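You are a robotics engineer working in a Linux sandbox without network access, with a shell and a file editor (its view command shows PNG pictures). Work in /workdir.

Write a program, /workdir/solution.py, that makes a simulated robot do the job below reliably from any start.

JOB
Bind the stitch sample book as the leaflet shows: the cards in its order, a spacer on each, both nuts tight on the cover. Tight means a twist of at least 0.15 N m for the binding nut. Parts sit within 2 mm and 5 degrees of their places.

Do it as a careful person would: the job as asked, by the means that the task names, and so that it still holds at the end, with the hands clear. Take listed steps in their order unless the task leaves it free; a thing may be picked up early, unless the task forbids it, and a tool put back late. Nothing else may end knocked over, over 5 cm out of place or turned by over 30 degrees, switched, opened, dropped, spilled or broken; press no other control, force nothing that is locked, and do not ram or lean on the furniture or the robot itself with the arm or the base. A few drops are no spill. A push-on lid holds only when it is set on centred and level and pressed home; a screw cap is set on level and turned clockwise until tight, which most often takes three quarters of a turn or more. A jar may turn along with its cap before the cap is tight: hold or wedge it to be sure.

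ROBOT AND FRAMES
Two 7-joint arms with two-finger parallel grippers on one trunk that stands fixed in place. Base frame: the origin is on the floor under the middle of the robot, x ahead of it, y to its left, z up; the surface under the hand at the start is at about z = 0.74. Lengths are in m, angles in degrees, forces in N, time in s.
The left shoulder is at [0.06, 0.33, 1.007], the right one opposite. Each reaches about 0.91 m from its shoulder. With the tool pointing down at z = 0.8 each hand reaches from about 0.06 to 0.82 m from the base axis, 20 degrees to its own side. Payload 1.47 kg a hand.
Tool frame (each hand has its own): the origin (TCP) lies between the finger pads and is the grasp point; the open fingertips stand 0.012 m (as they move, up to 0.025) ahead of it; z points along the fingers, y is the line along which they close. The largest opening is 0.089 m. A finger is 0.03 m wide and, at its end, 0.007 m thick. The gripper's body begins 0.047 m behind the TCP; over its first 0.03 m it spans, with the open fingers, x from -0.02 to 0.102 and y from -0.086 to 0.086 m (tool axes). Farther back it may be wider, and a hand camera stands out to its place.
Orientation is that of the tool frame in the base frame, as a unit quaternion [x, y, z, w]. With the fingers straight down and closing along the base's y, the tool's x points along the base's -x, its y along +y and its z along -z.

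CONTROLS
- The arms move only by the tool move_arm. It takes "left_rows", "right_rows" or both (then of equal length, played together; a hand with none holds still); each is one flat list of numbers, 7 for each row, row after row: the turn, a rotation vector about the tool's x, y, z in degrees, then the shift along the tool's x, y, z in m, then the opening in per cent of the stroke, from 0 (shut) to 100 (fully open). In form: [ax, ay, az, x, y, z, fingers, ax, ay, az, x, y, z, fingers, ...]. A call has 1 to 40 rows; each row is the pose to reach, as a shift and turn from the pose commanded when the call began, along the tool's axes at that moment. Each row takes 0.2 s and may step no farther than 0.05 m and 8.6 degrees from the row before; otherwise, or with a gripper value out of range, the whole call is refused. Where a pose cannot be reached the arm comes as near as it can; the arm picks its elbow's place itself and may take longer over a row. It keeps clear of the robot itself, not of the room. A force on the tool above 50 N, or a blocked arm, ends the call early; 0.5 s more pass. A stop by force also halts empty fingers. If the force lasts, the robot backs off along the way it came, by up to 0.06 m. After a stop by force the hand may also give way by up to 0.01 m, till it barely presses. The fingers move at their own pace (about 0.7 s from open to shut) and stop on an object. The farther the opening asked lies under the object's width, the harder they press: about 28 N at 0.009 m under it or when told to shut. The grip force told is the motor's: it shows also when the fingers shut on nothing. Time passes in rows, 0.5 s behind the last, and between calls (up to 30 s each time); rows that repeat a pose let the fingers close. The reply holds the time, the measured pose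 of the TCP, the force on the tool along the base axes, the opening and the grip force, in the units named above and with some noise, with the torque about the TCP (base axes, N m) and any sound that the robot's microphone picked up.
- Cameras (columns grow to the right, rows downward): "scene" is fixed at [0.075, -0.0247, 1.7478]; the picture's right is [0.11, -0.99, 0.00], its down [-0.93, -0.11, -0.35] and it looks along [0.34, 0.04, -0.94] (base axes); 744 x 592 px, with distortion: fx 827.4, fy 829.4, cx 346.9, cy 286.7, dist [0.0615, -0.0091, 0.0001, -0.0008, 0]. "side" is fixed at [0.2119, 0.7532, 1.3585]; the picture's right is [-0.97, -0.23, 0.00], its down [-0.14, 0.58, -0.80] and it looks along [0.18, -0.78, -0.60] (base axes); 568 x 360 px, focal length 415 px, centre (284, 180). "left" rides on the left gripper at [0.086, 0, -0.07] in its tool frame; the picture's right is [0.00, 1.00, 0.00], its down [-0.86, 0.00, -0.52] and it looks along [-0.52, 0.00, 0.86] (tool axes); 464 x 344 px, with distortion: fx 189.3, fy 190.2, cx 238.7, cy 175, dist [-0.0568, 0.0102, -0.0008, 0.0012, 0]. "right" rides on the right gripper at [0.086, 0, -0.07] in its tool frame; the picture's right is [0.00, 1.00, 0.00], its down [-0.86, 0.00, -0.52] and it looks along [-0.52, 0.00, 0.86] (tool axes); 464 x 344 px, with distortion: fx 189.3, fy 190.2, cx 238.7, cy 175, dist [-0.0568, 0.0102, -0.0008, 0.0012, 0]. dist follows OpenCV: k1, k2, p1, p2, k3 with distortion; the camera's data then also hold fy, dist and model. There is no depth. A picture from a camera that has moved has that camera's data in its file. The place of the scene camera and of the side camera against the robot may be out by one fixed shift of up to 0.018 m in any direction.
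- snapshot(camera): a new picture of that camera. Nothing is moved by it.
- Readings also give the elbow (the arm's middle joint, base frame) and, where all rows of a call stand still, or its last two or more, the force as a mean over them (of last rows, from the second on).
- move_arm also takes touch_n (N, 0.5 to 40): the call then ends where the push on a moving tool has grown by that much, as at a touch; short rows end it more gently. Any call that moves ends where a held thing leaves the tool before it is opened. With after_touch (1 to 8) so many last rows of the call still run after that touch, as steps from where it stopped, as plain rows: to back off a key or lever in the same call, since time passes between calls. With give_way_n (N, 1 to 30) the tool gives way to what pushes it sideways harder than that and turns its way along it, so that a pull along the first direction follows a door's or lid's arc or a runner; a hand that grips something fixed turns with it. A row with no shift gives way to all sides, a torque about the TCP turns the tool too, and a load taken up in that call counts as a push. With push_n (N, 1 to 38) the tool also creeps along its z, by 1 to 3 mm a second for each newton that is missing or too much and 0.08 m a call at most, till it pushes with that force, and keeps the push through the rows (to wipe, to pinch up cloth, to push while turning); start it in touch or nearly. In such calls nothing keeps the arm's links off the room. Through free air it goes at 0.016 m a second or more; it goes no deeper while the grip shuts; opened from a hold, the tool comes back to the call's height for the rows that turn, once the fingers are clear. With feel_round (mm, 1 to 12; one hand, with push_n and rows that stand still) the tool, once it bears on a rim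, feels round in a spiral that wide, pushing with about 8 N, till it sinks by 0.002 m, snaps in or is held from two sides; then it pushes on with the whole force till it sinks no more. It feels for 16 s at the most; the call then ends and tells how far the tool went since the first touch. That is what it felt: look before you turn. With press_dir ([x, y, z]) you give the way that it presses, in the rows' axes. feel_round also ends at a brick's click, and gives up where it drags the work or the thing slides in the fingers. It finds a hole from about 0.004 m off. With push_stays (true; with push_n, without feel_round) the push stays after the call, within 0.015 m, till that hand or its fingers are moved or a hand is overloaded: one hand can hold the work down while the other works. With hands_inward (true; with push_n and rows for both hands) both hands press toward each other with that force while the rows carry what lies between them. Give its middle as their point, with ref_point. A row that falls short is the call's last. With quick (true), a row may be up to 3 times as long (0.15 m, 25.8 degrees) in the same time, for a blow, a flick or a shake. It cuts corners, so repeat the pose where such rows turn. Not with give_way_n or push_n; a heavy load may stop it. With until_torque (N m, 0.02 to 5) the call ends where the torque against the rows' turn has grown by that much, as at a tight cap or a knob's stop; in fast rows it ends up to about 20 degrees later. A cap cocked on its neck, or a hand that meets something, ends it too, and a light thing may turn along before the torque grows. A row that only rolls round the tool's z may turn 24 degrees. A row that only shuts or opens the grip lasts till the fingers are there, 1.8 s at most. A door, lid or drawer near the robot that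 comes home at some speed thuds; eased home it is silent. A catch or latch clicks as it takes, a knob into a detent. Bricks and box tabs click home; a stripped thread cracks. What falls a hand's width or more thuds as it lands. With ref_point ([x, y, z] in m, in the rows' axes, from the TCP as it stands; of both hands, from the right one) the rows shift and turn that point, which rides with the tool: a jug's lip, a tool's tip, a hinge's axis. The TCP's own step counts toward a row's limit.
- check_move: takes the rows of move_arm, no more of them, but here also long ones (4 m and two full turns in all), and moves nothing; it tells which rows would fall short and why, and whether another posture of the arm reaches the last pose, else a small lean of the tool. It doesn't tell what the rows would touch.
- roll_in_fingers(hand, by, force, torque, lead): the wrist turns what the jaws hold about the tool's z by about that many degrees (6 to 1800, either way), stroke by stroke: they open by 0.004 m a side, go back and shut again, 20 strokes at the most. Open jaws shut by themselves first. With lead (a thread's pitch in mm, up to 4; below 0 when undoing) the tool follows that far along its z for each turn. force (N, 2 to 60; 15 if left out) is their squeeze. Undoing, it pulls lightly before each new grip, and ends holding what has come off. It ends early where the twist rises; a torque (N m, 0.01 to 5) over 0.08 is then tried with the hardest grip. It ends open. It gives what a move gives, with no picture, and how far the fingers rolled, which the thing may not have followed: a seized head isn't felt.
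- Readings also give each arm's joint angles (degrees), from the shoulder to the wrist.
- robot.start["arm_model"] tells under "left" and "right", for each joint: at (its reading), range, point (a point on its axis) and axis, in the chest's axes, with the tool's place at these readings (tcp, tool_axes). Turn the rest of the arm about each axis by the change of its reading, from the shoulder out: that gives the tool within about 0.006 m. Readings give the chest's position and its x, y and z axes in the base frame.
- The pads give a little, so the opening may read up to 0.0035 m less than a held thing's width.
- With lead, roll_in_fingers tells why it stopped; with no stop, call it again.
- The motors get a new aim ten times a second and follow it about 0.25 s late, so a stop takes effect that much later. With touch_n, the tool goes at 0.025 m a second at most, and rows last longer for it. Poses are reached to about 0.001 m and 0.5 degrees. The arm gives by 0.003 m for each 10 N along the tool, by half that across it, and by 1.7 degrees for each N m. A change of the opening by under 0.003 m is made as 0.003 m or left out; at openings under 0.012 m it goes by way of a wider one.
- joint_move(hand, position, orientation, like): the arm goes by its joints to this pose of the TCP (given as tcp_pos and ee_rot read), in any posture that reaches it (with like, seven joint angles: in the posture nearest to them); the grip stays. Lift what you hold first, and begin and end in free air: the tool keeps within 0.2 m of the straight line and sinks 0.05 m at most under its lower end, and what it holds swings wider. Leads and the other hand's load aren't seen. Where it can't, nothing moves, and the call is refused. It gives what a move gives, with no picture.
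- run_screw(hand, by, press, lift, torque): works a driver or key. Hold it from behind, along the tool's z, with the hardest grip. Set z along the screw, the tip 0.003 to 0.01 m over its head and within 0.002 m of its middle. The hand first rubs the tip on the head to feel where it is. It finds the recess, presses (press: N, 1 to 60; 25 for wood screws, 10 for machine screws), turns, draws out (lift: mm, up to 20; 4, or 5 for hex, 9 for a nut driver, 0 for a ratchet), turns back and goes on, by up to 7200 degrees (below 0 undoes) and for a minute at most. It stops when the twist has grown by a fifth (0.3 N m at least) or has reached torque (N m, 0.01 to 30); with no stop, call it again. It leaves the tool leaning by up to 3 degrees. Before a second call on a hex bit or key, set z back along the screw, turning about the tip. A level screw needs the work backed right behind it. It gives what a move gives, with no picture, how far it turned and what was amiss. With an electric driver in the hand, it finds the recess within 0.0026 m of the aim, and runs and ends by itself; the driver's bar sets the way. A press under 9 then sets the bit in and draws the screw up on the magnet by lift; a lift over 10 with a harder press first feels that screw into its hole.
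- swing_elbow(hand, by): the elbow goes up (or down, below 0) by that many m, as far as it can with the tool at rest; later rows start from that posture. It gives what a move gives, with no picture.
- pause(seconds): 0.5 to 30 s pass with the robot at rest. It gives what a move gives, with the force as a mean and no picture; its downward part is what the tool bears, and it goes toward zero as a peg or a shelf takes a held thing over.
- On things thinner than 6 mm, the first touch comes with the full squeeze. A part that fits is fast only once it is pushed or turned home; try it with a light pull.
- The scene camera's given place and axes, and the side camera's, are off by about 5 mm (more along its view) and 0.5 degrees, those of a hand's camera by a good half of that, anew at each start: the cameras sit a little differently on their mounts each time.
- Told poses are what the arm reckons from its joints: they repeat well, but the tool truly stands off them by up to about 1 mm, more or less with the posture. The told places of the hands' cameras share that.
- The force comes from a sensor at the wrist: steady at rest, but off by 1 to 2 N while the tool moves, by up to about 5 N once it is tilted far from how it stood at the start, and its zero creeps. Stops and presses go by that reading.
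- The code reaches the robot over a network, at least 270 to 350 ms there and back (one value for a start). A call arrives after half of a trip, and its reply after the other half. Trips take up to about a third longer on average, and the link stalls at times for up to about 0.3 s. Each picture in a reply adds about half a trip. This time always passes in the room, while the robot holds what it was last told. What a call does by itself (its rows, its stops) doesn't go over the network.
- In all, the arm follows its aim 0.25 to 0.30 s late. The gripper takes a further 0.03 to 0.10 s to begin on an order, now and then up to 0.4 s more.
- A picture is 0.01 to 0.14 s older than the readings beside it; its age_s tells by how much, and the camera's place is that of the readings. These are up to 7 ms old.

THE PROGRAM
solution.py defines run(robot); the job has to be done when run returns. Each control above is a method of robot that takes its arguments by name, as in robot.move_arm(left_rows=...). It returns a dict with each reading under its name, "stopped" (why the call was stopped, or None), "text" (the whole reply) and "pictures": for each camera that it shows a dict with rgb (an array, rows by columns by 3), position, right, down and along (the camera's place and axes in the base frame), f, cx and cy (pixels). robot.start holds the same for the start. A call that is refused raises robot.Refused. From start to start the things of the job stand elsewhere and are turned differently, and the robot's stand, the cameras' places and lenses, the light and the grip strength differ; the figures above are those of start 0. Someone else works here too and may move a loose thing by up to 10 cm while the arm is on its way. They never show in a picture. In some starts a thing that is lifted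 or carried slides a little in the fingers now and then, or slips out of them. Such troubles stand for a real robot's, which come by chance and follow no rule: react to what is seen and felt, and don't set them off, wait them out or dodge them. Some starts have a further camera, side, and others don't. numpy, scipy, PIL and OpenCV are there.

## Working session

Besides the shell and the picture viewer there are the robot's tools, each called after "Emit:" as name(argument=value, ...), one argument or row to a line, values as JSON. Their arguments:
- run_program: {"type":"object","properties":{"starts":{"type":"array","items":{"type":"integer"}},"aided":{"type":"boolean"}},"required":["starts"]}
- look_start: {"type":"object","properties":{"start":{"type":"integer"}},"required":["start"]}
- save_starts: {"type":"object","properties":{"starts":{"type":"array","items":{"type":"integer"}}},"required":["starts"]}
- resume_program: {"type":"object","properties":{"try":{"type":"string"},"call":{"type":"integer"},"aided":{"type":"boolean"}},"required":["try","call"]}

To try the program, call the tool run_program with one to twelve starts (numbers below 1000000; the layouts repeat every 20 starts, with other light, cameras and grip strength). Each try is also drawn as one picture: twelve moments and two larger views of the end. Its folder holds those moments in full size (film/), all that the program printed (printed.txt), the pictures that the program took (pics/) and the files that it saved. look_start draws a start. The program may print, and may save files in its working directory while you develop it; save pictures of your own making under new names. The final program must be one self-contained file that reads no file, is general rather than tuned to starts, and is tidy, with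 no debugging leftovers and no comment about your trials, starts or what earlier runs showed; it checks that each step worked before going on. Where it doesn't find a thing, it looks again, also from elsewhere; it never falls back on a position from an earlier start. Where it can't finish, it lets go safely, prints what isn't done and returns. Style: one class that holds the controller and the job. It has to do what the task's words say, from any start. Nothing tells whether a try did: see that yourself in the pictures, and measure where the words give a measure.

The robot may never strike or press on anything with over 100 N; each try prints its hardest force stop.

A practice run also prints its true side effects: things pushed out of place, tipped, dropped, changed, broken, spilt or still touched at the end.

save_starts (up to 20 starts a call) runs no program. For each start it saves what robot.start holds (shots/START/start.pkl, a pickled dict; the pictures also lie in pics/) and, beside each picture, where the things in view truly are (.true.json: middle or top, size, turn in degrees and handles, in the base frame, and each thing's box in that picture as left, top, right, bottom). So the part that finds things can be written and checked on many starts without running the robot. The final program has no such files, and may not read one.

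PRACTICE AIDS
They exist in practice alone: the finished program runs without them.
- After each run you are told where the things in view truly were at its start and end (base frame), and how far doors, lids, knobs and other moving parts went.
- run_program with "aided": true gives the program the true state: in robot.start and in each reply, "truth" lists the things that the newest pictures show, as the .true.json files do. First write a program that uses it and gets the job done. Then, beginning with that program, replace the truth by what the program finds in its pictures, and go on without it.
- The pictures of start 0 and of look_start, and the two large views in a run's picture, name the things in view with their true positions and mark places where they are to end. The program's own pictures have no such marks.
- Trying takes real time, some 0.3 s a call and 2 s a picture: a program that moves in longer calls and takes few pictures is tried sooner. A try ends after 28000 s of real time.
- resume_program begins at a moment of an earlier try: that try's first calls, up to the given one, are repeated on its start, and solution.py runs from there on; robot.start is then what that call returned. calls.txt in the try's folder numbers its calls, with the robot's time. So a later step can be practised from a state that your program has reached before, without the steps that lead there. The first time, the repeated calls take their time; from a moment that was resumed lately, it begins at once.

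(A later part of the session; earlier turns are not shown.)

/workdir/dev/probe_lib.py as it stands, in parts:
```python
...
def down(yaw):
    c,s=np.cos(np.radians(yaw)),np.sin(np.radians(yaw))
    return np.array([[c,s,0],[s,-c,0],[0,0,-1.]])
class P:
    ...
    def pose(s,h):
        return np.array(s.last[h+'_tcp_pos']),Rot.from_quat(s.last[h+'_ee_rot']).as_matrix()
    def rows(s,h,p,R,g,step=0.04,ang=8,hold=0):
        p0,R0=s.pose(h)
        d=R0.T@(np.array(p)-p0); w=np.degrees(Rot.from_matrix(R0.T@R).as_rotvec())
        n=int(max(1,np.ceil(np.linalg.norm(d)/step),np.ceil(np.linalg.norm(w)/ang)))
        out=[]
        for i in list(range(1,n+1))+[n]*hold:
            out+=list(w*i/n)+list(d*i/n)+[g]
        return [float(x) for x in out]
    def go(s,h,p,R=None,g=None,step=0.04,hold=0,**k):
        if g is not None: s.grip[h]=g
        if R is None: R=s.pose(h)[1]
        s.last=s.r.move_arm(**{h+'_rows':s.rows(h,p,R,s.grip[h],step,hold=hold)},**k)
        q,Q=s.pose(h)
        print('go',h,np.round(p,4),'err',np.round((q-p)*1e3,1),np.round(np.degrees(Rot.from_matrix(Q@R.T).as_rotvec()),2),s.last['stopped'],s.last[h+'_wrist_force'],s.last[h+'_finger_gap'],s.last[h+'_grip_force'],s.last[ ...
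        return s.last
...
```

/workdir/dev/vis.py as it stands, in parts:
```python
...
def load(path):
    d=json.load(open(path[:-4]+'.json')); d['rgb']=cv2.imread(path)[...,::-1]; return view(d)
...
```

```bash
cd /workdir; cat dev/probe_lib.py > solution.py; cat >> solution.py <<'E'
def run(robot):
    s=P(robot)
    s.go('left',[0.35,0.40,1.05],down(180+30))
    s.go('right',[0.52,-0.02,0.85],down(90))
    p0,R0=s.pose('right')
    acc=np.zeros(3)
    def mv(rows,tag,**k):
        nonlocal acc
        flat=[]
        for r in rows: flat+=[0,0,0]+[float(x) for x in r]+[100]
        s.last=robot.move_arm(right_rows=flat,**k); acc=acc+np.array(rows[-1])
        p,R=s.pose('right')
        print(tag,np.round(acc*1e3,1),np.round((R0.T@(p-p0)-acc)*1e3,1),np.round(np.degrees(Rot.from_matrix(R0.T@R).as_rotvec()),1),s.last['right_joint angles'])
    for i in range(3):
        mv([[0,0,.01]],'A');mv([[0,0,-.01]],'A')
    for i in range(2):
        mv([[0,0,.001*k] for k in range(1,11)],'slow');mv([[0,0,-.001*k] for k in range(1,11)],'slow')
    for i in range(2):
        mv([[0,0,.001*k] for k in range(1,11)],'touch',touch_n=5);mv([[0,0,-.001*k] for k in range(1,11)],'touch',touch_n=5)
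    for i in range(8): mv([[0,0.0003,0]],'creep')
    for i in range(6): mv([[0,0,-.003],[0,0.0003,0]],'hop')
    for i in range(6): mv([[0,0,0.001]],'mm')
E
```

```text
(no output)
```

Emit:
run_program(
  starts=[0],
  aided=true,
)

```text
start 0: the program ran to its end; ended at 58 s after 36 calls; force stops 0; side effects: none; picture: runs/004_start0/film.png
truly, at the start (base frame, m): sample card middle [0.348, -0.275, 0.758], turned -90.0 degrees; spacer strip middle [0.38, 0.12, 0.756], turned 0.0 degrees; sample card middle [0.548, 0.295, 0.758], turned -90.0 degrees; spacer strip middle [0.38, 0.065, 0.756], turned 0.0 degrees; sample card middle [0.548, -0.275, 0.758], turned -90.0 degrees; spacer strip middle [0.38, 0.01, 0.756], turned 0.0 degrees; sample card middle [0.348, 0.295, 0.758], turned -90.0 degrees; spacer strip middle [0.38, -0.045, 0.756], turned 0.0 degrees; sample card middle [0.448, 0.295, 0.758], turned -90.0 degrees; spacer strip middle [0.38, -0.1, 0.756], turned 0.0 degrees; front cover middle [0.448, -0.275, 0.756], turned -90.0 degrees; binding nut middle [0.604, 0.235, 0.752], turned -105.0 degrees; binding nut middle [0.335, -0.134, 0.752], turned -99.0 degrees; book parts board middle [0.448, 0.01, 0.747], turned -90.0 degrees; sample book leaflet middle [0.747, -0.022, 0.873], turned -90.0 degrees; back cover middle [0.523, 0.01, 0.768], turned -90.0 degrees
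truly, at the end (base frame, m): sample card middle [0.348, -0.275, 0.758], turned -90.0 degrees; spacer strip middle [0.38, 0.12, 0.756], turned 0.0 degrees; sample card middle [0.548, 0.295, 0.758], turned -90.0 degrees; spacer strip middle [0.38, 0.065, 0.756], turned 0.0 degrees; sample card middle [0.548, -0.275, 0.758], turned -90.0 degrees; spacer strip middle [0.38, 0.01, 0.756], turned 0.0 degrees; sample card middle [0.348, 0.295, 0.758], turned -90.0 degrees; spacer strip middle [0.38, -0.045, 0.756], turned 0.0 degrees; sample card middle [0.448, 0.295, 0.758], turned -90.0 degrees; spacer strip middle [0.38, -0.1, 0.756], turned 0.0 degrees; front cover middle [0.448, -0.275, 0.756], turned -90.0 degrees; binding nut middle [0.604, 0.235, 0.752], turned -105.0 degrees; binding nut middle [0.335, -0.134, 0.752], turned -99.0 degrees; back cover middle [0.523, 0.01, 0.768], turned -90.0 degrees; book parts board middle [0.448, 0.01, 0.747], turned -90.0 degrees; sample book leaflet middle [0.747, -0.022, 0.873], turned -90.0 degrees
5.0, 56.6, -33.2]
slow [0. 0. 0.] [-0.  -0.5 -0.6] [-0.1  0.1 -0.2] [-11.5, 35.9, 53.7, 104.2, -34.0, 57.6, -33.8]
touch [ 0.  0. 10.] [-0.1 -0.2  0.1] [-0.1  0.1 -0.2] [-10.9, 36.8, 52.8, 104.5, -34.8, 56.5, -33.3]
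touch [0. 0. 0.] [ 0.2 -0.4 -0.9] [-0.1  0.1 -0.2] [-11.4, 35.8, 53.6, 104.2, -33.8, 57.6, -33.9]
touch [ 0.  0. 10.] [ 0.4 -0.4  0.1] [-0.1  0.1 -0.2] [-11.6, 37.4, 53.8, 104.5, -35.8, 56.9, -32.7]
touch [0. 0. 0.] [-0.  -1.  -0.5] [-0.1  0.1 -0.2] [-12.2, 36.4, 54.6, 104.2, -34.8, 57.9, -33.3]
creep [0.  0.3 0. ] [-0.  -0.2 -0.4] [-0.1  0.1 -0.2] [-12.1, 36.5, 54.5, 104.0, -34.8, 58.1, -33.4]
creep [0.  0.6 0. ] [ 0.1 -0.5 -0.4] [-0.1  0.1 -0.2] [-12.1, 36.5, 54.5, 104.0, -34.8, 58.0, -33.4]
creep [0.  0.9 0. ] [ 0.1 -0.8 -0.4] [-0.1  0.1 -0.2] [-12.1, 36.5, 54.5, 104.0, -34.8, 58.0, -33.4]
creep [0.  1.2 0. ] [ 0.1 -1.1 -0.4] [-0.1  0.1 -0.2] [-12.1, 36.5, 54.5, 104.0, -34.8, 58.0, -33.4]
creep [0.  1.5 0. ] [ 0.2 -0.5 -0.5] [-0.1  0.1 -0.2] [-11.9, 36.7, 54.4, 103.7, -34.8, 58.1, -33.4]
creep [0.  1.8 0. ] [ 0.2 -0.8 -0.5] [-0.1  0.1 -0.2] [-11.9, 36.6, 54.4, 103.7, -34.8, 58.1, -33.4]
creep [0.  2.1 0. ] [ 0.2 -1.1 -0.5] [-0.1  0.1 -0.2] [-11.9, 36.6, 54.4, 103.7, -34.8, 58.1, -33.4]
creep [0.  2.4 0. ] [ 0.4 -0.3 -0.5] [-0.1  0.1 -0.2] [-11.8, 36.8, 54.3, 103.5, -34.9, 58.2, -33.5]
hop [0.  2.7 0. ] [-0.3 -0.4 -0.4] [-0.1  0.1 -0.3] [-11.9, 36.7, 54.3, 103.6, -34.8, 58.2, -33.6]
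hop [0. 3. 0.] [-0.3 -0.8 -0.1] [-0.1  0.1 -0.3] [-11.9, 36.7, 54.3, 103.6, -34.8, 58.1, -33.6]
hop [0.  3.3 0. ] [ 0.   0.1 -0.3] [-0.1  0.1 -0.2] [-11.7, 36.9, 54.2, 103.3, -34.8, 58.2, -33.6]
hop [0.  3.6 0. ] [ 0.1 -0.4 -0.4] [-0.1  0.1 -0.2] [-11.7, 36.8, 54.1, 103.3, -34.8, 58.2, -33.6]
hop [0.  3.9 0. ] [ 0.3 -0.4 -0.4] [-0.1  0.1 -0.3] [-11.6, 36.9, 54.1, 103.3, -34.8, 58.2, -33.7]
hop [0.  4.2 0. ] [ 0.3 -0.6 -0.3] [-0.1  0.1 -0.2] [-11.6, 36.9, 54.0, 103.2, -34.8, 58.3, -33.7]
mm [0.  4.2 1. ] [ 0.4 -0.6 -0.5] [-0.1  0.1 -0.2] [-11.5, 36.9, 53.9, 103.3, -34.9, 58.1, -33.6]
mm [0.  4.2 2. ] [ 0.5 -0.8 -0. ] [-0.1  0.1 -0.2] [-11.5, 37.0, 53.8, 103.3, -34.9, 58.0, -33.6]
mm [0.  4.2 3. ] [ 0.2 -0.7  0.1] [-0.1  0.1 -0.2] [-11.4, 37.1, 53.8, 103.4, -35.0, 57.9, -33.5]
mm [0.  4.2 4. ] [ 0.4 -0.9 -0.2] [-0.1  0.1 -0.2] [-11.4, 37.2, 53.7, 103.4, -35.1, 57.8, -33.5]
mm [0.  4.2 5. ] [ 0.1 -0.8 -0. ] [-0.1  0.1 -0.2] [-11.3, 37.3, 53.6, 103.5, -35.2, 57.6, -33.4]
mm [0.  4.2 6. ] [ 0.1 -0.8  0.1] [-0.1  0.1 -0.2] [-11.3, 37.3, 53.5, 103.5, -35.3, 57.5, -33.4]
```

```bash
cd /workdir; head -18 $(ls -d runs/* | tail -1)/printed.txt | tail -16
```

```text
A [ 0.  0. 10.] [-0.4 -0.5 -0.2] [-0.1  0.1 -0.3] [-11.6, 37.2, 53.7, 104.6, -35.6, 56.8, -32.9]
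A [0. 0. 0.] [-0.4 -0.7 -0.3] [-0.1  0.1 -0.2] [-12.0, 36.2, 54.4, 104.3, -34.6, 57.8, -33.4]
A [ 0.  0. 10.] [ 0.2 -0.2 -0.3] [-0.1  0.1 -0.3] [-11.3, 37.2, 53.5, 104.4, -35.4, 56.8, -33.0]
A [0. 0. 0.] [-0.1 -0.4  0.3] [-0.1  0.1 -0.2] [-11.8, 36.3, 54.1, 104.2, -34.5, 57.7, -33.5]
A [ 0.  0. 10.] [ 0.7 -0.6 -0.4] [-0.1  0.1 -0.3] [-11.2, 37.0, 53.3, 104.5, -35.3, 56.7, -33.0]
A [0. 0. 0.] [ 0.4 -0.8 -0.5] [-0.1  0.1 -0.2] [-11.7, 36.1, 54.0, 104.2, -34.3, 57.7, -33.6]
slow [ 0.  0. 10.] [ 0.1 -0.4  0. ] [-0.1  0.1 -0.2] [-11.1, 37.0, 53.1, 104.5, -35.1, 56.6, -33.1]
slow [0. 0. 0.] [ 0.1 -0.9 -0.4] [-0.1  0.1 -0.2] [-11.6, 36.0, 53.9, 104.3, -34.2, 57.6, -33.7]
slow [ 0.  0. 10.] [ 0.3 -0.2  0.3] [-0.1  0.1 -0.3] [-11.0, 36.9, 52.9, 104.5, -35.0, 56.6, -33.2]
slow [0. 0. 0.] [-0.  -0.5 -0.6] [-0.1  0.1 -0.2] [-11.5, 35.9, 53.7, 104.2, -34.0, 57.6, -33.8]
touch [ 0.  0. 10.] [-0.1 -0.2  0.1] [-0.1  0.1 -0.2] [-10.9, 36.8, 52.8, 104.5, -34.8, 56.5, -33.3]
touch [0. 0. 0.] [ 0.2 -0.4 -0.9] [-0.1  0.1 -0.2] [-11.4, 35.8, 53.6, 104.2, -33.8, 57.6, -33.9]
touch [ 0.  0. 10.] [ 0.4 -0.4  0.1] [-0.1  0.1 -0.2] [-11.6, 37.4, 53.8, 104.5, -35.8, 56.9, -32.7]
touch [0. 0. 0.] [-0.  -1.  -0.5] [-0.1  0.1 -0.2] [-12.2, 36.4, 54.6, 104.2, -34.8, 57.9, -33.3]
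creep [0.  0.3 0. ] [-0.  -0.2 -0.4] [-0.1  0.1 -0.2] [-12.1, 36.5, 54.5, 104.0, -34.8, 58.1, -33.4]
creep [0.  0.6 0. ] [ 0.1 -0.5 -0.4] [-0.1  0.1 -0.2] [-12.1, 36.5, 54.5, 104.0, -34.8, 58.0, -33.4]
```

```bash
cd /workdir; cat > dev/probe_lib.py <<'E'
import numpy as np, pickle, time
from scipy.spatial.transform import Rotation as Rot
def down(yaw):
    c,s=np.cos(np.radians(yaw)),np.sin(np.radians(yaw))
    return np.array([[c,s,0],[s,-c,0],[0,0,-1.]])
def tip(g): return 0.025-0.0564+np.sqrt(0.0564**2-(g/2-0.0087)**2)
class P:
    def __init__(s,robot):
        s.r=robot; s.last=robot.start; s.log=[]
        s.grip={h:s.last[h+'_finger_gap'] for h in('left','right')}
        s.cmd={h:s.pose(h) for h in('left','right')}
    def pose(s,h):
        return np.array(s.last[h+'_tcp_pos']),Rot.from_quat(s.last[h+'_ee_rot']).as_matrix()
    def go(s,h,p=None,R=None,g=None,step=0.04,hold=0,say=None,**k):
        if g is not None: s.grip[h]=g
        p0,R0=s.cmd[h]
        if R is None: R=R0
        p=p0 if p is None else np.array(p,float)
        d=R0.T@(p-p0); w=np.degrees(Rot.from_matrix(R0.T@R).as_rotvec())
        n=int(max(1,np.ceil(np.linalg.norm(d)/step),np.ceil(np.linalg.norm(w)/8)))
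        out=[]
        for i in list(range(1,n+1))+[n]*hold:
            out+=list(w*i/n)+list(d*i/n)+[min(100,s.grip[h]/0.0888*100)]
        s.last=s.r.move_arm(**{h+'_rows':[float(x) for x in out]},**k)
        q,Q=s.pose(h)
        if s.last['stopped']:
            t=np.clip((q-p0)@(p-p0)/max(1e-9,(p-p0)@(p-p0)),0,1); s.cmd[h]=(p0+t*(p-p0),R)
        elif 'push_n' in k: s.cmd[h]=(q,R)
        else: s.cmd[h]=(p+0.15*(q-p),Rot.from_rotvec(0.15*Rot.from_matrix(Q@R.T).as_rotvec()).as_matrix()@R)
        if say or s.last['stopped']: s.show(h,say,p)
        return s.last
    def show(s,h,say,p=None):
        q,Q=s.pose(h);r=s.last
        print(say,h[0],q,'' if p is None else np.round((q-p)*1e3,1),(r['stopped'] or '')[:70],r[h+'_wrist_force'],r[h+'_ft_torque'],r[h+'_finger_gap'],r[h+'_grip_force'],r['clock'],r.get('sound',''))
    def snap(s,c,tag=''):
        r=s.r.snapshot(camera=c); s.log.append((tag,c,dict(r),dict(s.last))); return r
    def save(s):
        pickle.dump(s.log,open('log.pkl','wb'))
E
cat dev/probe_lib.py > solution.py; cat >> solution.py <<'E'
def run(robot):
    s=P(robot)
    bx,by=0.448,0.01
    park={'left':([0.35,0.42,1.0],down(270)),'right':([0.35,-0.42,1.0],down(90))}
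    for h in park: s.go(h,*park[h])
    s.snap('scene','start')
    seq=[]
    for k,(dx,dy) in enumerate([(-.1,-.285),(.1,.285),(.1,-.285),(-.1,.285),(0,.285),(0,-.285)]):
        h='left' if dy>0 else 'right'
        seq.append(('card%d'%k,h,bx+dx,by+dy,0.056,0.749+0.006*k))
        if k<5: seq.append(('sp%d'%k,h,bx-0.068,by+[-.11,.11,-.055,.055,0][k],0.016,0.752+0.006*k))
    cur=None
    for name,h,x,y,w,zb in seq:
        if cur and cur!=h: s.go(cur,*park[cur])
        cur=h
        yb=90 if h=='right' else 270
        R=down(yb if w>.03 else 180)
        s.go(h,[x,y,0.85],R,g=w+0.016)
        s.go(h,[x,y,0.80],R); s.snap(h,name+'_hover')
        zg=0.755-0.0015+tip(w)+0.0006
        s.go(h,[x,y,zg],step=0.01,touch_n=4)
        s.go(h,g=w-0.005,hold=3,say=name+' grip')
        s.go(h,[x,y,0.835],step=0.02); s.snap(h,name+'_lift')
        tx=bx+0.075+(0 if w>.03 else 0.02)
        s.go(h,[tx-0.025,by,0.835],down(yb))
        s.go(h,[tx-0.025,by,zg+0.79-0.755+0.005]); s.snap(h,name+'_beside')
        s.go(h,[tx,by,zg+0.79-0.755+0.003],say='over'); s.snap(h,name+'_over')
        s.go(h,[tx,by,zg+zb-0.755],step=0.002,touch_n=3,say='down %.4f'%(zg+zb-0.755)); s.snap(h,name+'_down')
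        s.go(h,g=w+0.012,hold=2)
        s.go(h,[tx,by,0.82]); r=s.snap(h,name+'_done')
        print([(t['name'],t['centre'],t['yaw'],t['tilt']) for t in r['truth'] if abs(t['centre'][0]-tx)<0.03 and abs(t['centre'][1]-by)<0.03 and t['centre'][2]>zb-0.003 and t['name']!='back cover'])
        s.go(h,[tx,by,0.85])
    s.save()
E
```

```text
(no output)
```

Emit:
run_program(
  starts=[0],
  aided=true,
)

```text
start 0: the program ran to its end; ended at 294 s after 205 calls; force stops 0; side effects: none; picture: runs/005_start0/film.png
truly, at the start (base frame, m): sample card middle [0.348, -0.275, 0.758], turned -90.0 degrees; spacer strip middle [0.38, 0.12, 0.756], turned 0.0 degrees; sample card middle [0.548, 0.295, 0.758], turned -90.0 degrees; spacer strip middle [0.38, 0.065, 0.756], turned 0.0 degrees; sample card middle [0.548, -0.275, 0.758], turned -90.0 degrees; spacer strip middle [0.38, 0.01, 0.756], turned 0.0 degrees; sample card middle [0.348, 0.295, 0.758], turned -90.0 degrees; spacer strip middle [0.38, -0.045, 0.756], turned 0.0 degrees; sample card middle [0.448, 0.295, 0.758], turned -90.0 degrees; spacer strip middle [0.38, -0.1, 0.756], turned 0.0 degrees; front cover middle [0.448, -0.275, 0.756], turned -90.0 degrees; binding nut middle [0.604, 0.235, 0.752], turned -105.0 degrees; binding nut middle [0.335, -0.134, 0.752], turned -99.0 degrees; book parts board middle [0.448, 0.01, 0.747], turned -90.0 degrees; sample book leaflet middle [0.747, -0.022, 0.873], turned -90.0 degrees; back cover middle [0.523, 0.01, 0.768], turned -90.0 degrees
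truly, at the end (base frame, m): sample card middle [0.522, 0.01, 0.753], turned -90.0 degrees; spacer strip middle [0.543, 0.01, 0.76], turned 90.0 degrees; sample card middle [0.523, 0.011, 0.759], turned -89.0 degrees; spacer strip middle [0.542, 0.01, 0.772], turned 90.0 degrees; sample card middle [0.523, 0.01, 0.765], turned -90.0 degrees; spacer strip middle [0.543, 0.01, 0.778], turned 90.0 degrees; sample card middle [0.522, 0.011, 0.771], turned -90.0 degrees; spacer strip middle [0.543, 0.01, 0.766], turned -90.0 degrees; sample card middle [0.522, 0.01, 0.777], turned -90.0 degrees; spacer strip middle [0.543, 0.01, 0.754], turned -90.0 degrees; front cover middle [0.522, 0.01, 0.781], turned -90.0 degrees; binding nut middle [0.604, 0.235, 0.752], turned -105.0 degrees; binding nut middle [0.335, -0.134, 0.752], turned -99.0 degrees; back cover middle [0.523, 0.01, 0.768], turned -90.0 degrees; book parts board middle [0.448, 0.01, 0.747], turned -90.0 degrees; sample book leaflet middle [0.747, -0.022, 0.873], turned -90.0 degrees
ver l [0.5227 0.0096 0.8135] [-0.3 -0.4 -0.2]  [-0.8, -0.7, -0.5] [0.09, -0.12, -0.01] 0.056 13.8 186.6 
down 0.7877 l [0.523  0.0098 0.8022] [ 0.  -0.2 14.5] stopped in row 8 (left hand): the force on the tool changed by as much [-0.7, -0.4, -0.5] [0.06, -0.1, -0.01] 0.056 13.7 189.4 
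[('sample card', [0.523, 0.01, 0.765], -90.0, 0), ('sample card', [0.523, 0.011, 0.771], -90.0, 0), ('spacer strip', [0.542, 0.01, 0.766], -90.0, 0)]
sp3 grip l [0.3804 0.0649 0.7798] [ 0.3 -0.1  0.7]  [-0.8, 0.3, 2.1] [0.0, -0.06, 0.01] 0.016 13.5 203.3 
over l [0.5427 0.01   0.8162] [-0.3  0.  -0.9]  [-0.7, -0.5, -0.5] [0.07, -0.1, -0.01] 0.016 13.5 211.2 
down 0.7941 l [0.5432 0.0099 0.7989] [ 0.2 -0.1  4.8] stopped in row 12 (left hand): the force on the tool changed by as muc [-0.7, -0.5, 0.2] [0.06, -0.05, -0.02] 0.016 13.8 214.9 
[('spacer strip', [0.542, 0.01, 0.772], 90.0, 0), ('sample card', [0.522, 0.011, 0.771], -90.0, 0)]
card4 grip l [0.4482 0.2955 0.7751] [ 0.2  0.4 -0.5]  [-0.6, -0.3, -0.1] [0.04, -0.1, 0.0] 0.056 13.1 228.2 
over l [0.5234 0.0101 0.814 ] [0.4 0.1 0.3]  [-0.6, -0.9, -0.4] [0.09, -0.08, 0.0] 0.056 13.2 235.4 
down 0.7937 l [0.5236 0.0103 0.8014] [0.6 0.3 7.7] stopped in row 9 (left hand): the force on the tool changed by as much [-0.6, -0.8, 0.0] [0.09, -0.08, -0.02] 0.056 12.6 238.5 
[('spacer strip', [0.542, 0.01, 0.772], 90.0, 0), ('sample card', [0.522, 0.011, 0.771], -90.0, 0), ('sample card', [0.523, 0.01, 0.781], -90.0, 10)]
sp4 grip l [0.3801 0.0097 0.7791] [ 0.1 -0.3  0. ]  [-0.7, -0.8, -0.4] [0.11, -0.1, -0.01] 0.016 13.7 252.1 
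over l [0.5423 0.0094 0.8174] [-0.7 -0.6  0.3]  [-0.8, -1.2, -0.4] [0.17, -0.11, 0.0] 0.016 13.8 260.0 
down 0.8001 l [0.543  0.01   0.8048] [0.  0.  4.7] stopped in row 8 (left hand): the force on the tool changed by as much [-0.6, -0.8, 0.2] [0.14, -0.06, -0.01] 0.016 13.5 262.9 
[('spacer strip', [0.543, 0.01, 0.778], 90.0, 0), ('sample card', [0.522, 0.01, 0.777], -90.0, 0)]
card5 grip r [ 0.4482 -0.275   0.7752] [ 0.2 -0.  -0.4]  [-0.3, 0.0, 0.2] [0.01, -0.06, 0.01] 0.056 13.8 278.9 
over r [0.5228 0.0097 0.8133] [-0.2 -0.3 -0.4]  [-0.1, 0.0, 0.1] [0.02, -0.02, 0.01] 0.056 13.5 286.1 
down 0.7997 r [0.5232 0.0106 0.8014] [0.2 0.6 1.7] stopped in row 7 (right hand): the force on the tool changed by as muc [0.0, -0.1, 0.9] [0.01, -0.04, 0.01] 0.056 13.5 289.2 
[('spacer strip', [0.543, 0.01, 0.778], 90.0, 0), ('sample card', [0.522, 0.01, 0.777], -90.0, 0), ('front cover', [0.522, 0.01, 0.781], -90.0, 0)]
```

```bash
cd /workdir; head -28 $(ls -d runs/* | tail -1)/printed.txt | cut -c1-200
```

```text
card0 grip r [ 0.3482 -0.2746  0.776 ] [0.2 0.3 0.3]  [-0.1, 0.1, -0.3] [-0.01, -0.02, 0.02] 0.056 12.5 14.7 
over r [0.5223 0.0104 0.8136] [-0.7  0.4 -0.1]  [-0.4, 0.0, -0.6] [0.0, -0.06, 0.0] 0.056 11.8 22.0 
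down 0.7697 r [0.5227 0.0101 0.7716] [-0.3  0.1  1.9] stopped in row 22 (right hand): the force on the tool changed by as mu [0.1, 0.2, 0.0] [-0.04, 0.0, 0.01] 0.056 12.1 28.0 
[('sample card', [0.522, 0.01, 0.753], -90.0, 0)]
sp0 grip r [ 0.3805 -0.1006  0.779 ] [ 0.4 -0.6 -0.1]  [-0.1, -0.1, 0.1] [0.01, -0.02, 0.01] 0.016 13.6 41.8 
over r [0.543  0.0111 0.8171] [0.  1.1 0. ]  [0.3, -0.2, 0.0] [0.04, 0.03, 0.01] 0.016 13.0 49.7 
down 0.7761 r [0.5428 0.01   0.7809] [-0.2  0.   4.8] stopped in row 21 (right hand): the force on the tool changed by as mu [-0.2, -0.1, 0.6] [0.01, -0.02, 0.01] 0.016 13.8 55.3 
[('sample card', [0.522, 0.01, 0.753], -90.0, 0), ('spacer strip', [0.543, 0.01, 0.754], -90.0, 0)]
card1 grip l [0.5479 0.2943 0.7766] [-0.1 -0.6  0.8]  [-0.4, -0.3, 0.1] [0.02, -0.06, 0.01] 0.056 12.4 71.2 
over l [0.5231 0.0101 0.8139] [0.1 0.1 0.2]  [-0.5, 0.1, -0.1] [0.0, -0.09, 0.0] 0.056 12.2 78.4 
down 0.7757 l [0.5235 0.0099 0.7772] [ 0.5 -0.1  1.5]  [-0.7, 0.2, 1.6] [0.0, -0.06, 0.0] 0.056 12.1 83.8 
[('sample card', [0.522, 0.01, 0.753], -90.0, 0), ('sample card', [0.523, 0.01, 0.759], -90.0, 0), ('spacer strip', [0.543, 0.01, 0.754], -90.0, 0)]
sp1 grip l [0.3798 0.1198 0.7791] [-0.2 -0.1 -0. ]  [-0.7, -0.1, 0.3] [0.02, -0.12, 0.0] 0.016 13.7 97.5 
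over l [0.5428 0.01   0.8172] [-0.2  0.   0.1]  [-0.3, -0.1, 0.0] [0.0, -0.04, -0.01] 0.016 14.0 105.5 
down 0.7821 l [0.543  0.0096 0.787 ] [ 0.  -0.4  4.9] stopped in row 18 (left hand): the force on the tool changed by as muc [-0.3, -0.1, 0.4] [0.05, -0.02, 0.0] 0.016 13.8 110.3 
[('spacer strip', [0.543, 0.01, 0.76], 90.0, 0), ('sample card', [0.523, 0.01, 0.759], -89.0, 0)]
card2 grip r [ 0.5474 -0.2746  0.7758] [-0.5  0.3  0.1]  [-0.3, -0.3, 0.3] [0.04, -0.07, 0.01] 0.0564 14.1 126.8 
over r [0.523  0.0101 0.8135] [ 0.   0.1 -0.2]  [-0.2, -0.4, -0.5] [0.06, -0.06, 0.01] 0.0564 13.8 134.2 
down 0.7817 r [0.5233 0.0104 0.7838] [0.3 0.4 2.1] stopped in row 16 (right hand): the force on the tool changed by as mu [-0.4, -0.5, 0.7] [0.03, -0.07, 0.02] 0.0564 13.8 139.0 
[('spacer strip', [0.543, 0.01, 0.76], 90.0, 0), ('sample card', [0.522, 0.01, 0.759], -90.0, 0), ('sample card', [0.523, 0.01, 0.765], -90.0, 0)]
sp2 grip r [ 0.3798 -0.0445  0.7793] [-0.2  0.4  0.2]  [-0.2, -0.1, 0.2] [0.03, -0.03, 0.01] 0.016 13.9 152.3 
over r [0.5425 0.0103 0.8174] [-0.5  0.3  0.3]  [0.1, -0.3, -0.1] [0.04, 0.03, 0.01] 0.016 14.0 160.4 
down 0.7881 r [0.543  0.0103 0.8056] [ 0.   0.3 17.5] stopped in row 8 (right hand): the force on the tool changed by as muc [-0.3, 0.0, 0.1] [-0.01, -0.04, 0.01] 0.016 14.0 163.3 
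[('sample card', [0.523, 0.01, 0.765], -90.0, 0), ('spacer strip', [0.542, 0.009, 0.766], -90.0, 0)]
card3 grip l [0.3477 0.2946 0.776 ] [-0.3 -0.3  0.3]  [-0.4, -0.3, -0.2] [0.04, -0.06, 0.01] 0.056 13.6 179.2 
over l [0.5227 0.0096 0.8135] [-0.3 -0.4 -0.2]  [-0.8, -0.7, -0.5] [0.09, -0.12, -0.01] 0.056 13.8 186.6 
down 0.7877 l [0.523  0.0098 0.8022] [ 0.  -0.2 14.5] stopped in row 8 (left hand): the force on the tool changed by as much [-0.7, -0.4, -0.5] [0.06, -0.1, -0.01] 0.056 13.7 189.4 
[('sample card', [0.523, 0.01, 0.765], -90.0, 0), ('sample card', [0.523, 0.011, 0.771], -90.0, 0), ('spacer strip', [0.542, 0.01, 0.766], -90.0, 0)]
```

```bash
cd /workdir; cat > dev/logsheet.py <<'E'
import sys,cv2,numpy as np,pickle
out,run,cols,sc=sys.argv[1],sys.argv[2],int(sys.argv[3]),float(sys.argv[4])
log={e[0]:e for e in pickle.load(open(f'runs/{run}/log.pkl','rb'))}
ims=[]
for t in sys.argv[5:]:
    e=log[t];im=np.ascontiguousarray(e[2]['pictures'][e[1]]['rgb'][40:330,110:370,::-1])
    im=cv2.resize(im,None,fx=sc,fy=sc,interpolation=cv2.INTER_CUBIC)
    cv2.putText(im,t,(3,14),0,0.5,(0,255,255),1); ims.append(im)
while len(ims)%cols: ims.append(np.zeros_like(ims[0]))
cv2.imwrite(out,np.vstack([np.hstack(ims[j:j+cols]) for j in range(0,len(ims),cols)]))
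E
python3 dev/logsheet.py v/a.png 005_start0 4 1.7 card2_beside card2_over card3_down card4_done sp2_beside sp2_over sp2_down sp2_done card5_beside card5_over card5_down card5_done
```

```text
(no output)
```

View /workdir/v/a.png

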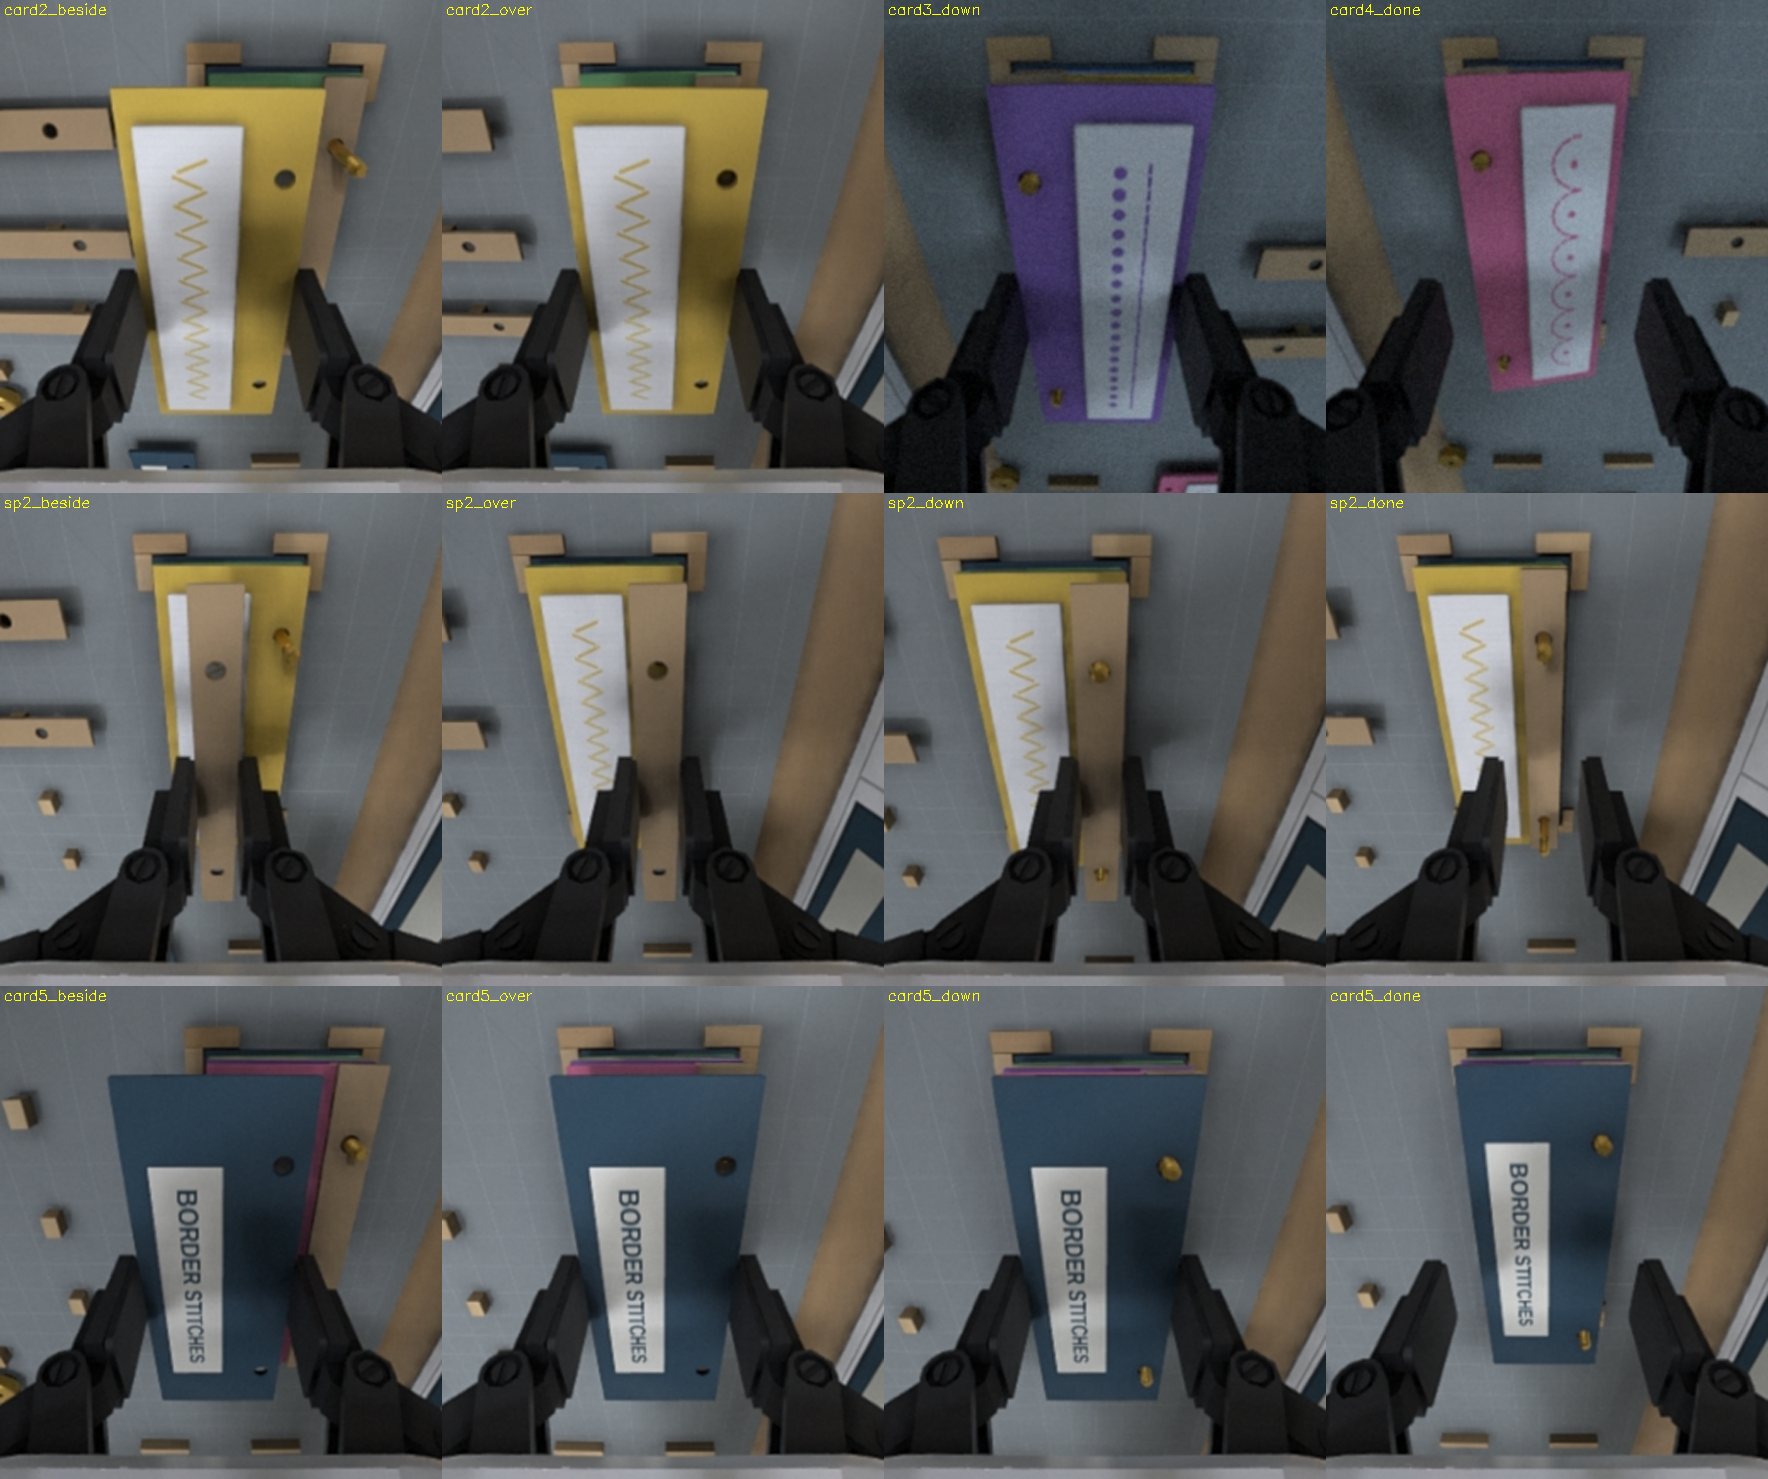

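```bash
cd /workdir; tail -2 runs/005_start0/calls.txt; cat dev/probe_lib.py > solution.py; cat >> solution.py <<'E'
def run(robot):
    s=P(robot)
    park={'left':([0.35,0.42,1.0],down(270)),'right':([0.35,-0.42,1.0],down(90))}
    def nuts(r): print('   ',[(t['centre'],t['yaw'],t['tilt'],t['foot_top_z']) for t in r['truth'] if t['name']=='binding nut'])
    for h,x,y,py in (('right',0.335,-0.134,-0.04),('left',0.604,0.235,0.06)):
        s.go(h,[x,y,0.85],down(180),g=0.036)
        s.go(h,[x,y,0.80]); s.snap(h,h+'hover')
        zg=0.759-0.007+tip(0.024)+0.0006
        s.go(h,[x,y,zg],step=0.01,touch_n=4)
        s.go(h,g=0.019,hold=3,say='grip')
        s.go(h,[x,y,0.85],step=0.02); s.snap(h,h+'lift')
        s.go(h,[0.543,py,0.85],down(180))
        s.go(h,[0.543,py,zg+0.79-0.746+0.003],say='over'); nuts(s.snap(h,h+'over'))
        s.go(h,[0.543,py,zg+0.782-0.746],step=0.001,touch_n=3,say='down %.4f'%(zg+0.782-0.746)); nuts(s.snap(h,h+'down'))
        if h=='right':
            for k in range(4):
                s.last=robot.roll_in_fingers(hand=h,by=360,force=20,torque=0.25,lead=0.8)
                print([l for l in s.last['text'].split('\n') if not l.startswith(('left_','right_','chest'))],[k for k in s.last if not k.startswith(('left_','right_','chest'))]); s.show(h,'roll');print(s.last[h+'_joint angles']); nuts(s.snap(h,h+'roll%d'%k))
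            s.cmd[h]=s.pose(h)
        else:
            yaw=180
            for k in range(8):
                for j in range(2):
                    yaw-=60
                    s.go(h,None,down(yaw),say='turn',push_n=3,until_torque=0.25)
                nuts(s.snap(h,h+'turn%d'%k))
                if s.last['stopped']: break
                s.go(h,g=0.034,hold=2); yaw=180; s.go(h,s.cmd[h][0],down(yaw)); s.go(h,g=0.018,hold=2)
        s.go(h,g=0.04,hold=2)
        s.go(h,s.cmd[h][0]+[0,0,0.06]); nuts(s.snap(h,h+'done'))
        s.go(h,*park[h])
    s.save()
E
sed -i 's/^def run(robot):/def run(robot):\n    robot.start=robot.pause(seconds=0.5)/' solution.py
```

```text
204 292.8 s snapshot
205 294.0 s move_arm
```

Emit:
resume_program(
  try="005_start0",
  call=205,
  aided=true,
)

```text
start 0: the program ran to its end; ended at 554 s after 89 calls; force stops 0; side effects: none; picture: runs/006_start0/film.png
truly, at the start (base frame, m): sample card middle [0.348, -0.275, 0.758], turned -90.0 degrees; spacer strip middle [0.38, 0.12, 0.756], turned 0.0 degrees; sample card middle [0.548, 0.295, 0.758], turned -90.0 degrees; spacer strip middle [0.38, 0.065, 0.756], turned 0.0 degrees; sample card middle [0.548, -0.275, 0.758], turned -90.0 degrees; spacer strip middle [0.38, 0.01, 0.756], turned 0.0 degrees; sample card middle [0.348, 0.295, 0.758], turned -90.0 degrees; spacer strip middle [0.38, -0.045, 0.756], turned 0.0 degrees; sample card middle [0.448, 0.295, 0.758], turned -90.0 degrees; spacer strip middle [0.38, -0.1, 0.756], turned 0.0 degrees; front cover middle [0.448, -0.275, 0.756], turned -90.0 degrees; binding nut middle [0.604, 0.235, 0.752], turned -105.0 degrees; binding nut middle [0.335, -0.134, 0.752], turned -99.0 degrees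; book parts board middle [0.448, 0.01, 0.747], turned -90.0 degrees; sample book leaflet middle [0.747, -0.022, 0.873], turned -90.0 degrees; back cover middle [0.523, 0.01, 0.768], turned -90.0 degrees
truly, at the end (base frame, m): sample card middle [0.522, 0.009, 0.753], turned -90.0 degrees; spacer strip middle [0.543, 0.009, 0.76], turned 90.0 degrees; sample card middle [0.522, 0.01, 0.759], turned -90.0 degrees; spacer strip middle [0.542, 0.009, 0.772], turned 90.0 degrees; sample card middle [0.522, 0.009, 0.765], turned -91.0 degrees; spacer strip middle [0.542, 0.009, 0.778], turned 90.0 degrees; sample card middle [0.522, 0.01, 0.771], turned -90.0 degrees; spacer strip middle [0.542, 0.009, 0.766], turned -91.0 degrees; sample card middle [0.522, 0.009, 0.777], turned -90.0 degrees; spacer strip middle [0.542, 0.009, 0.754], turned -90.0 degrees; front cover middle [0.522, 0.009, 0.781], turned -90.0 degrees; binding nut middle [0.543, 0.06, 0.792], turned 116.0 degrees; binding nut middle [0.542, -0.04, 0.791], turned -112.0 degrees
432 0.0603 0.8184] [ 0.2  0.3 -0.9]  [-0.6, -0.5, -1.4] [0.01, -0.02, 0.0] 0.022 8.7 447.1 
    [([0.543, 0.061, 0.794], -179.0, 0, [0.787, 0.8]), ([0.543, -0.039, 0.791], -112.0, 0, [0.784, 0.797])]
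turn l [0.5431 0.0602 0.8175] [-0.1  0.1 -0.7]  [-1.4, 0.3, 3.0] [0.09, -0.06, 0.02] 0.0241 15.3 457.8 
turn l [0.5431 0.0603 0.8173] [ 0.   0.1 -0.2]  [-0.5, 0.2, 2.3] [0.06, 0.04, -0.01] 0.0241 14.7 459.9 
    [([0.543, 0.06, 0.794], 69.0, 0, [0.787, 0.8]), ([0.543, -0.04, 0.791], -112.0, 0, [0.784, 0.797])]
turn l [0.5433 0.0598 0.8153] [ 0.1 -0.3 -1.4]  [-1.8, 0.1, 2.7] [0.12, -0.09, 0.01] 0.0224 11.0 470.2 
turn l [0.5434 0.0598 0.8152] [ 0.1  0.  -0.1]  [-1.0, 0.2, 3.0] [0.1, 0.01, 0.02] 0.0224 11.3 472.3 
    [([0.543, 0.06, 0.793], -43.0, 0, [0.787, 0.8]), ([0.543, -0.04, 0.791], -112.0, 0, [0.784, 0.797])]
turn l [0.5434 0.0598 0.8137] [-0.   0.  -1.2]  [-1.4, -0.1, 3.7] [0.1, -0.05, 0.01] 0.0241 14.6 483.5 
turn l [0.5435 0.0599 0.8136] [ 0.1  0.1 -0.1]  [-1.3, 0.3, 3.8] [0.09, -0.02, 0.02] 0.0241 14.3 485.6 
    [([0.544, 0.06, 0.793], -155.0, 0, [0.786, 0.8]), ([0.543, -0.04, 0.791], -112.0, 0, [0.784, 0.797])]
turn l [0.5436 0.0594 0.8117] [ 0.1 -0.4 -1.5]  [-1.2, 0.4, 2.6] [0.15, -0.03, 0.03] 0.0224 10.0 496.8 
turn l [0.5435 0.0593 0.8116] [-0.1 -0.1 -0.1]  [0.2, -1.9, 2.3] [0.13, -0.03, 0.02] 0.0224 9.7 498.9 
    [([0.543, 0.06, 0.793], 92.0, 0, [0.786, 0.799]), ([0.543, -0.04, 0.791], -112.0, 0, [0.784, 0.797])]
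turn l [0.5435 0.0595 0.8086] [ 0.  0. -2.]  [-0.4, -0.4, 2.5] [0.11, -0.02, 0.02] 0.0241 14.7 509.4 
turn l [0.5435 0.0593 0.8085] [ 0.  -0.2 -0.1]  [-0.3, -0.4, 2.6] [0.11, -0.04, 0.01] 0.0241 14.3 511.6 
    [([0.543, 0.06, 0.793], -20.0, 0, [0.786, 0.799]), ([0.543, -0.04, 0.791], -112.0, 0, [0.784, 0.797])]
turn l [0.5436 0.0596 0.8081] [ 0.1  0.1 -0.2]  [-0.7, 0.1, 3.1] [0.04, -0.07, 0.03] 0.0224 10.3 522.7 
turn l [0.5436 0.0595 0.8081] [ 0.  -0.1  0. ]  [-0.8, -0.6, 4.6] [0.16, -0.01, 0.04] 0.0224 10.3 524.8 
    [([0.543, 0.06, 0.792], -133.0, 0, [0.786, 0.799]), ([0.543, -0.04, 0.791], -112.0, 0, [0.784, 0.797])]
turn l [0.5434 0.0594 0.8081] [-0.1 -0.2  0.1]  [0.1, -0.6, 2.8] [0.14, -0.02, 0.05] 0.0237 15.6 537.2 
turn l [0.5433 0.0595 0.8082] [-0.1  0.1  0.1]  [0.5, -2.1, 2.3] [0.1, 0.08, 0.0] 0.0237 16.0 539.7 
    [([0.543, 0.06, 0.792], 116.0, 0, [0.786, 0.799]), ([0.542, -0.04, 0.791], -112.0, 0, [0.784, 0.797])]
    [([0.543, 0.06, 0.792], 116.0, 0, [0.786, 0.799]), ([0.542, -0.04, 0.791], -112.0, 0, [0.784, 0.797])]
```

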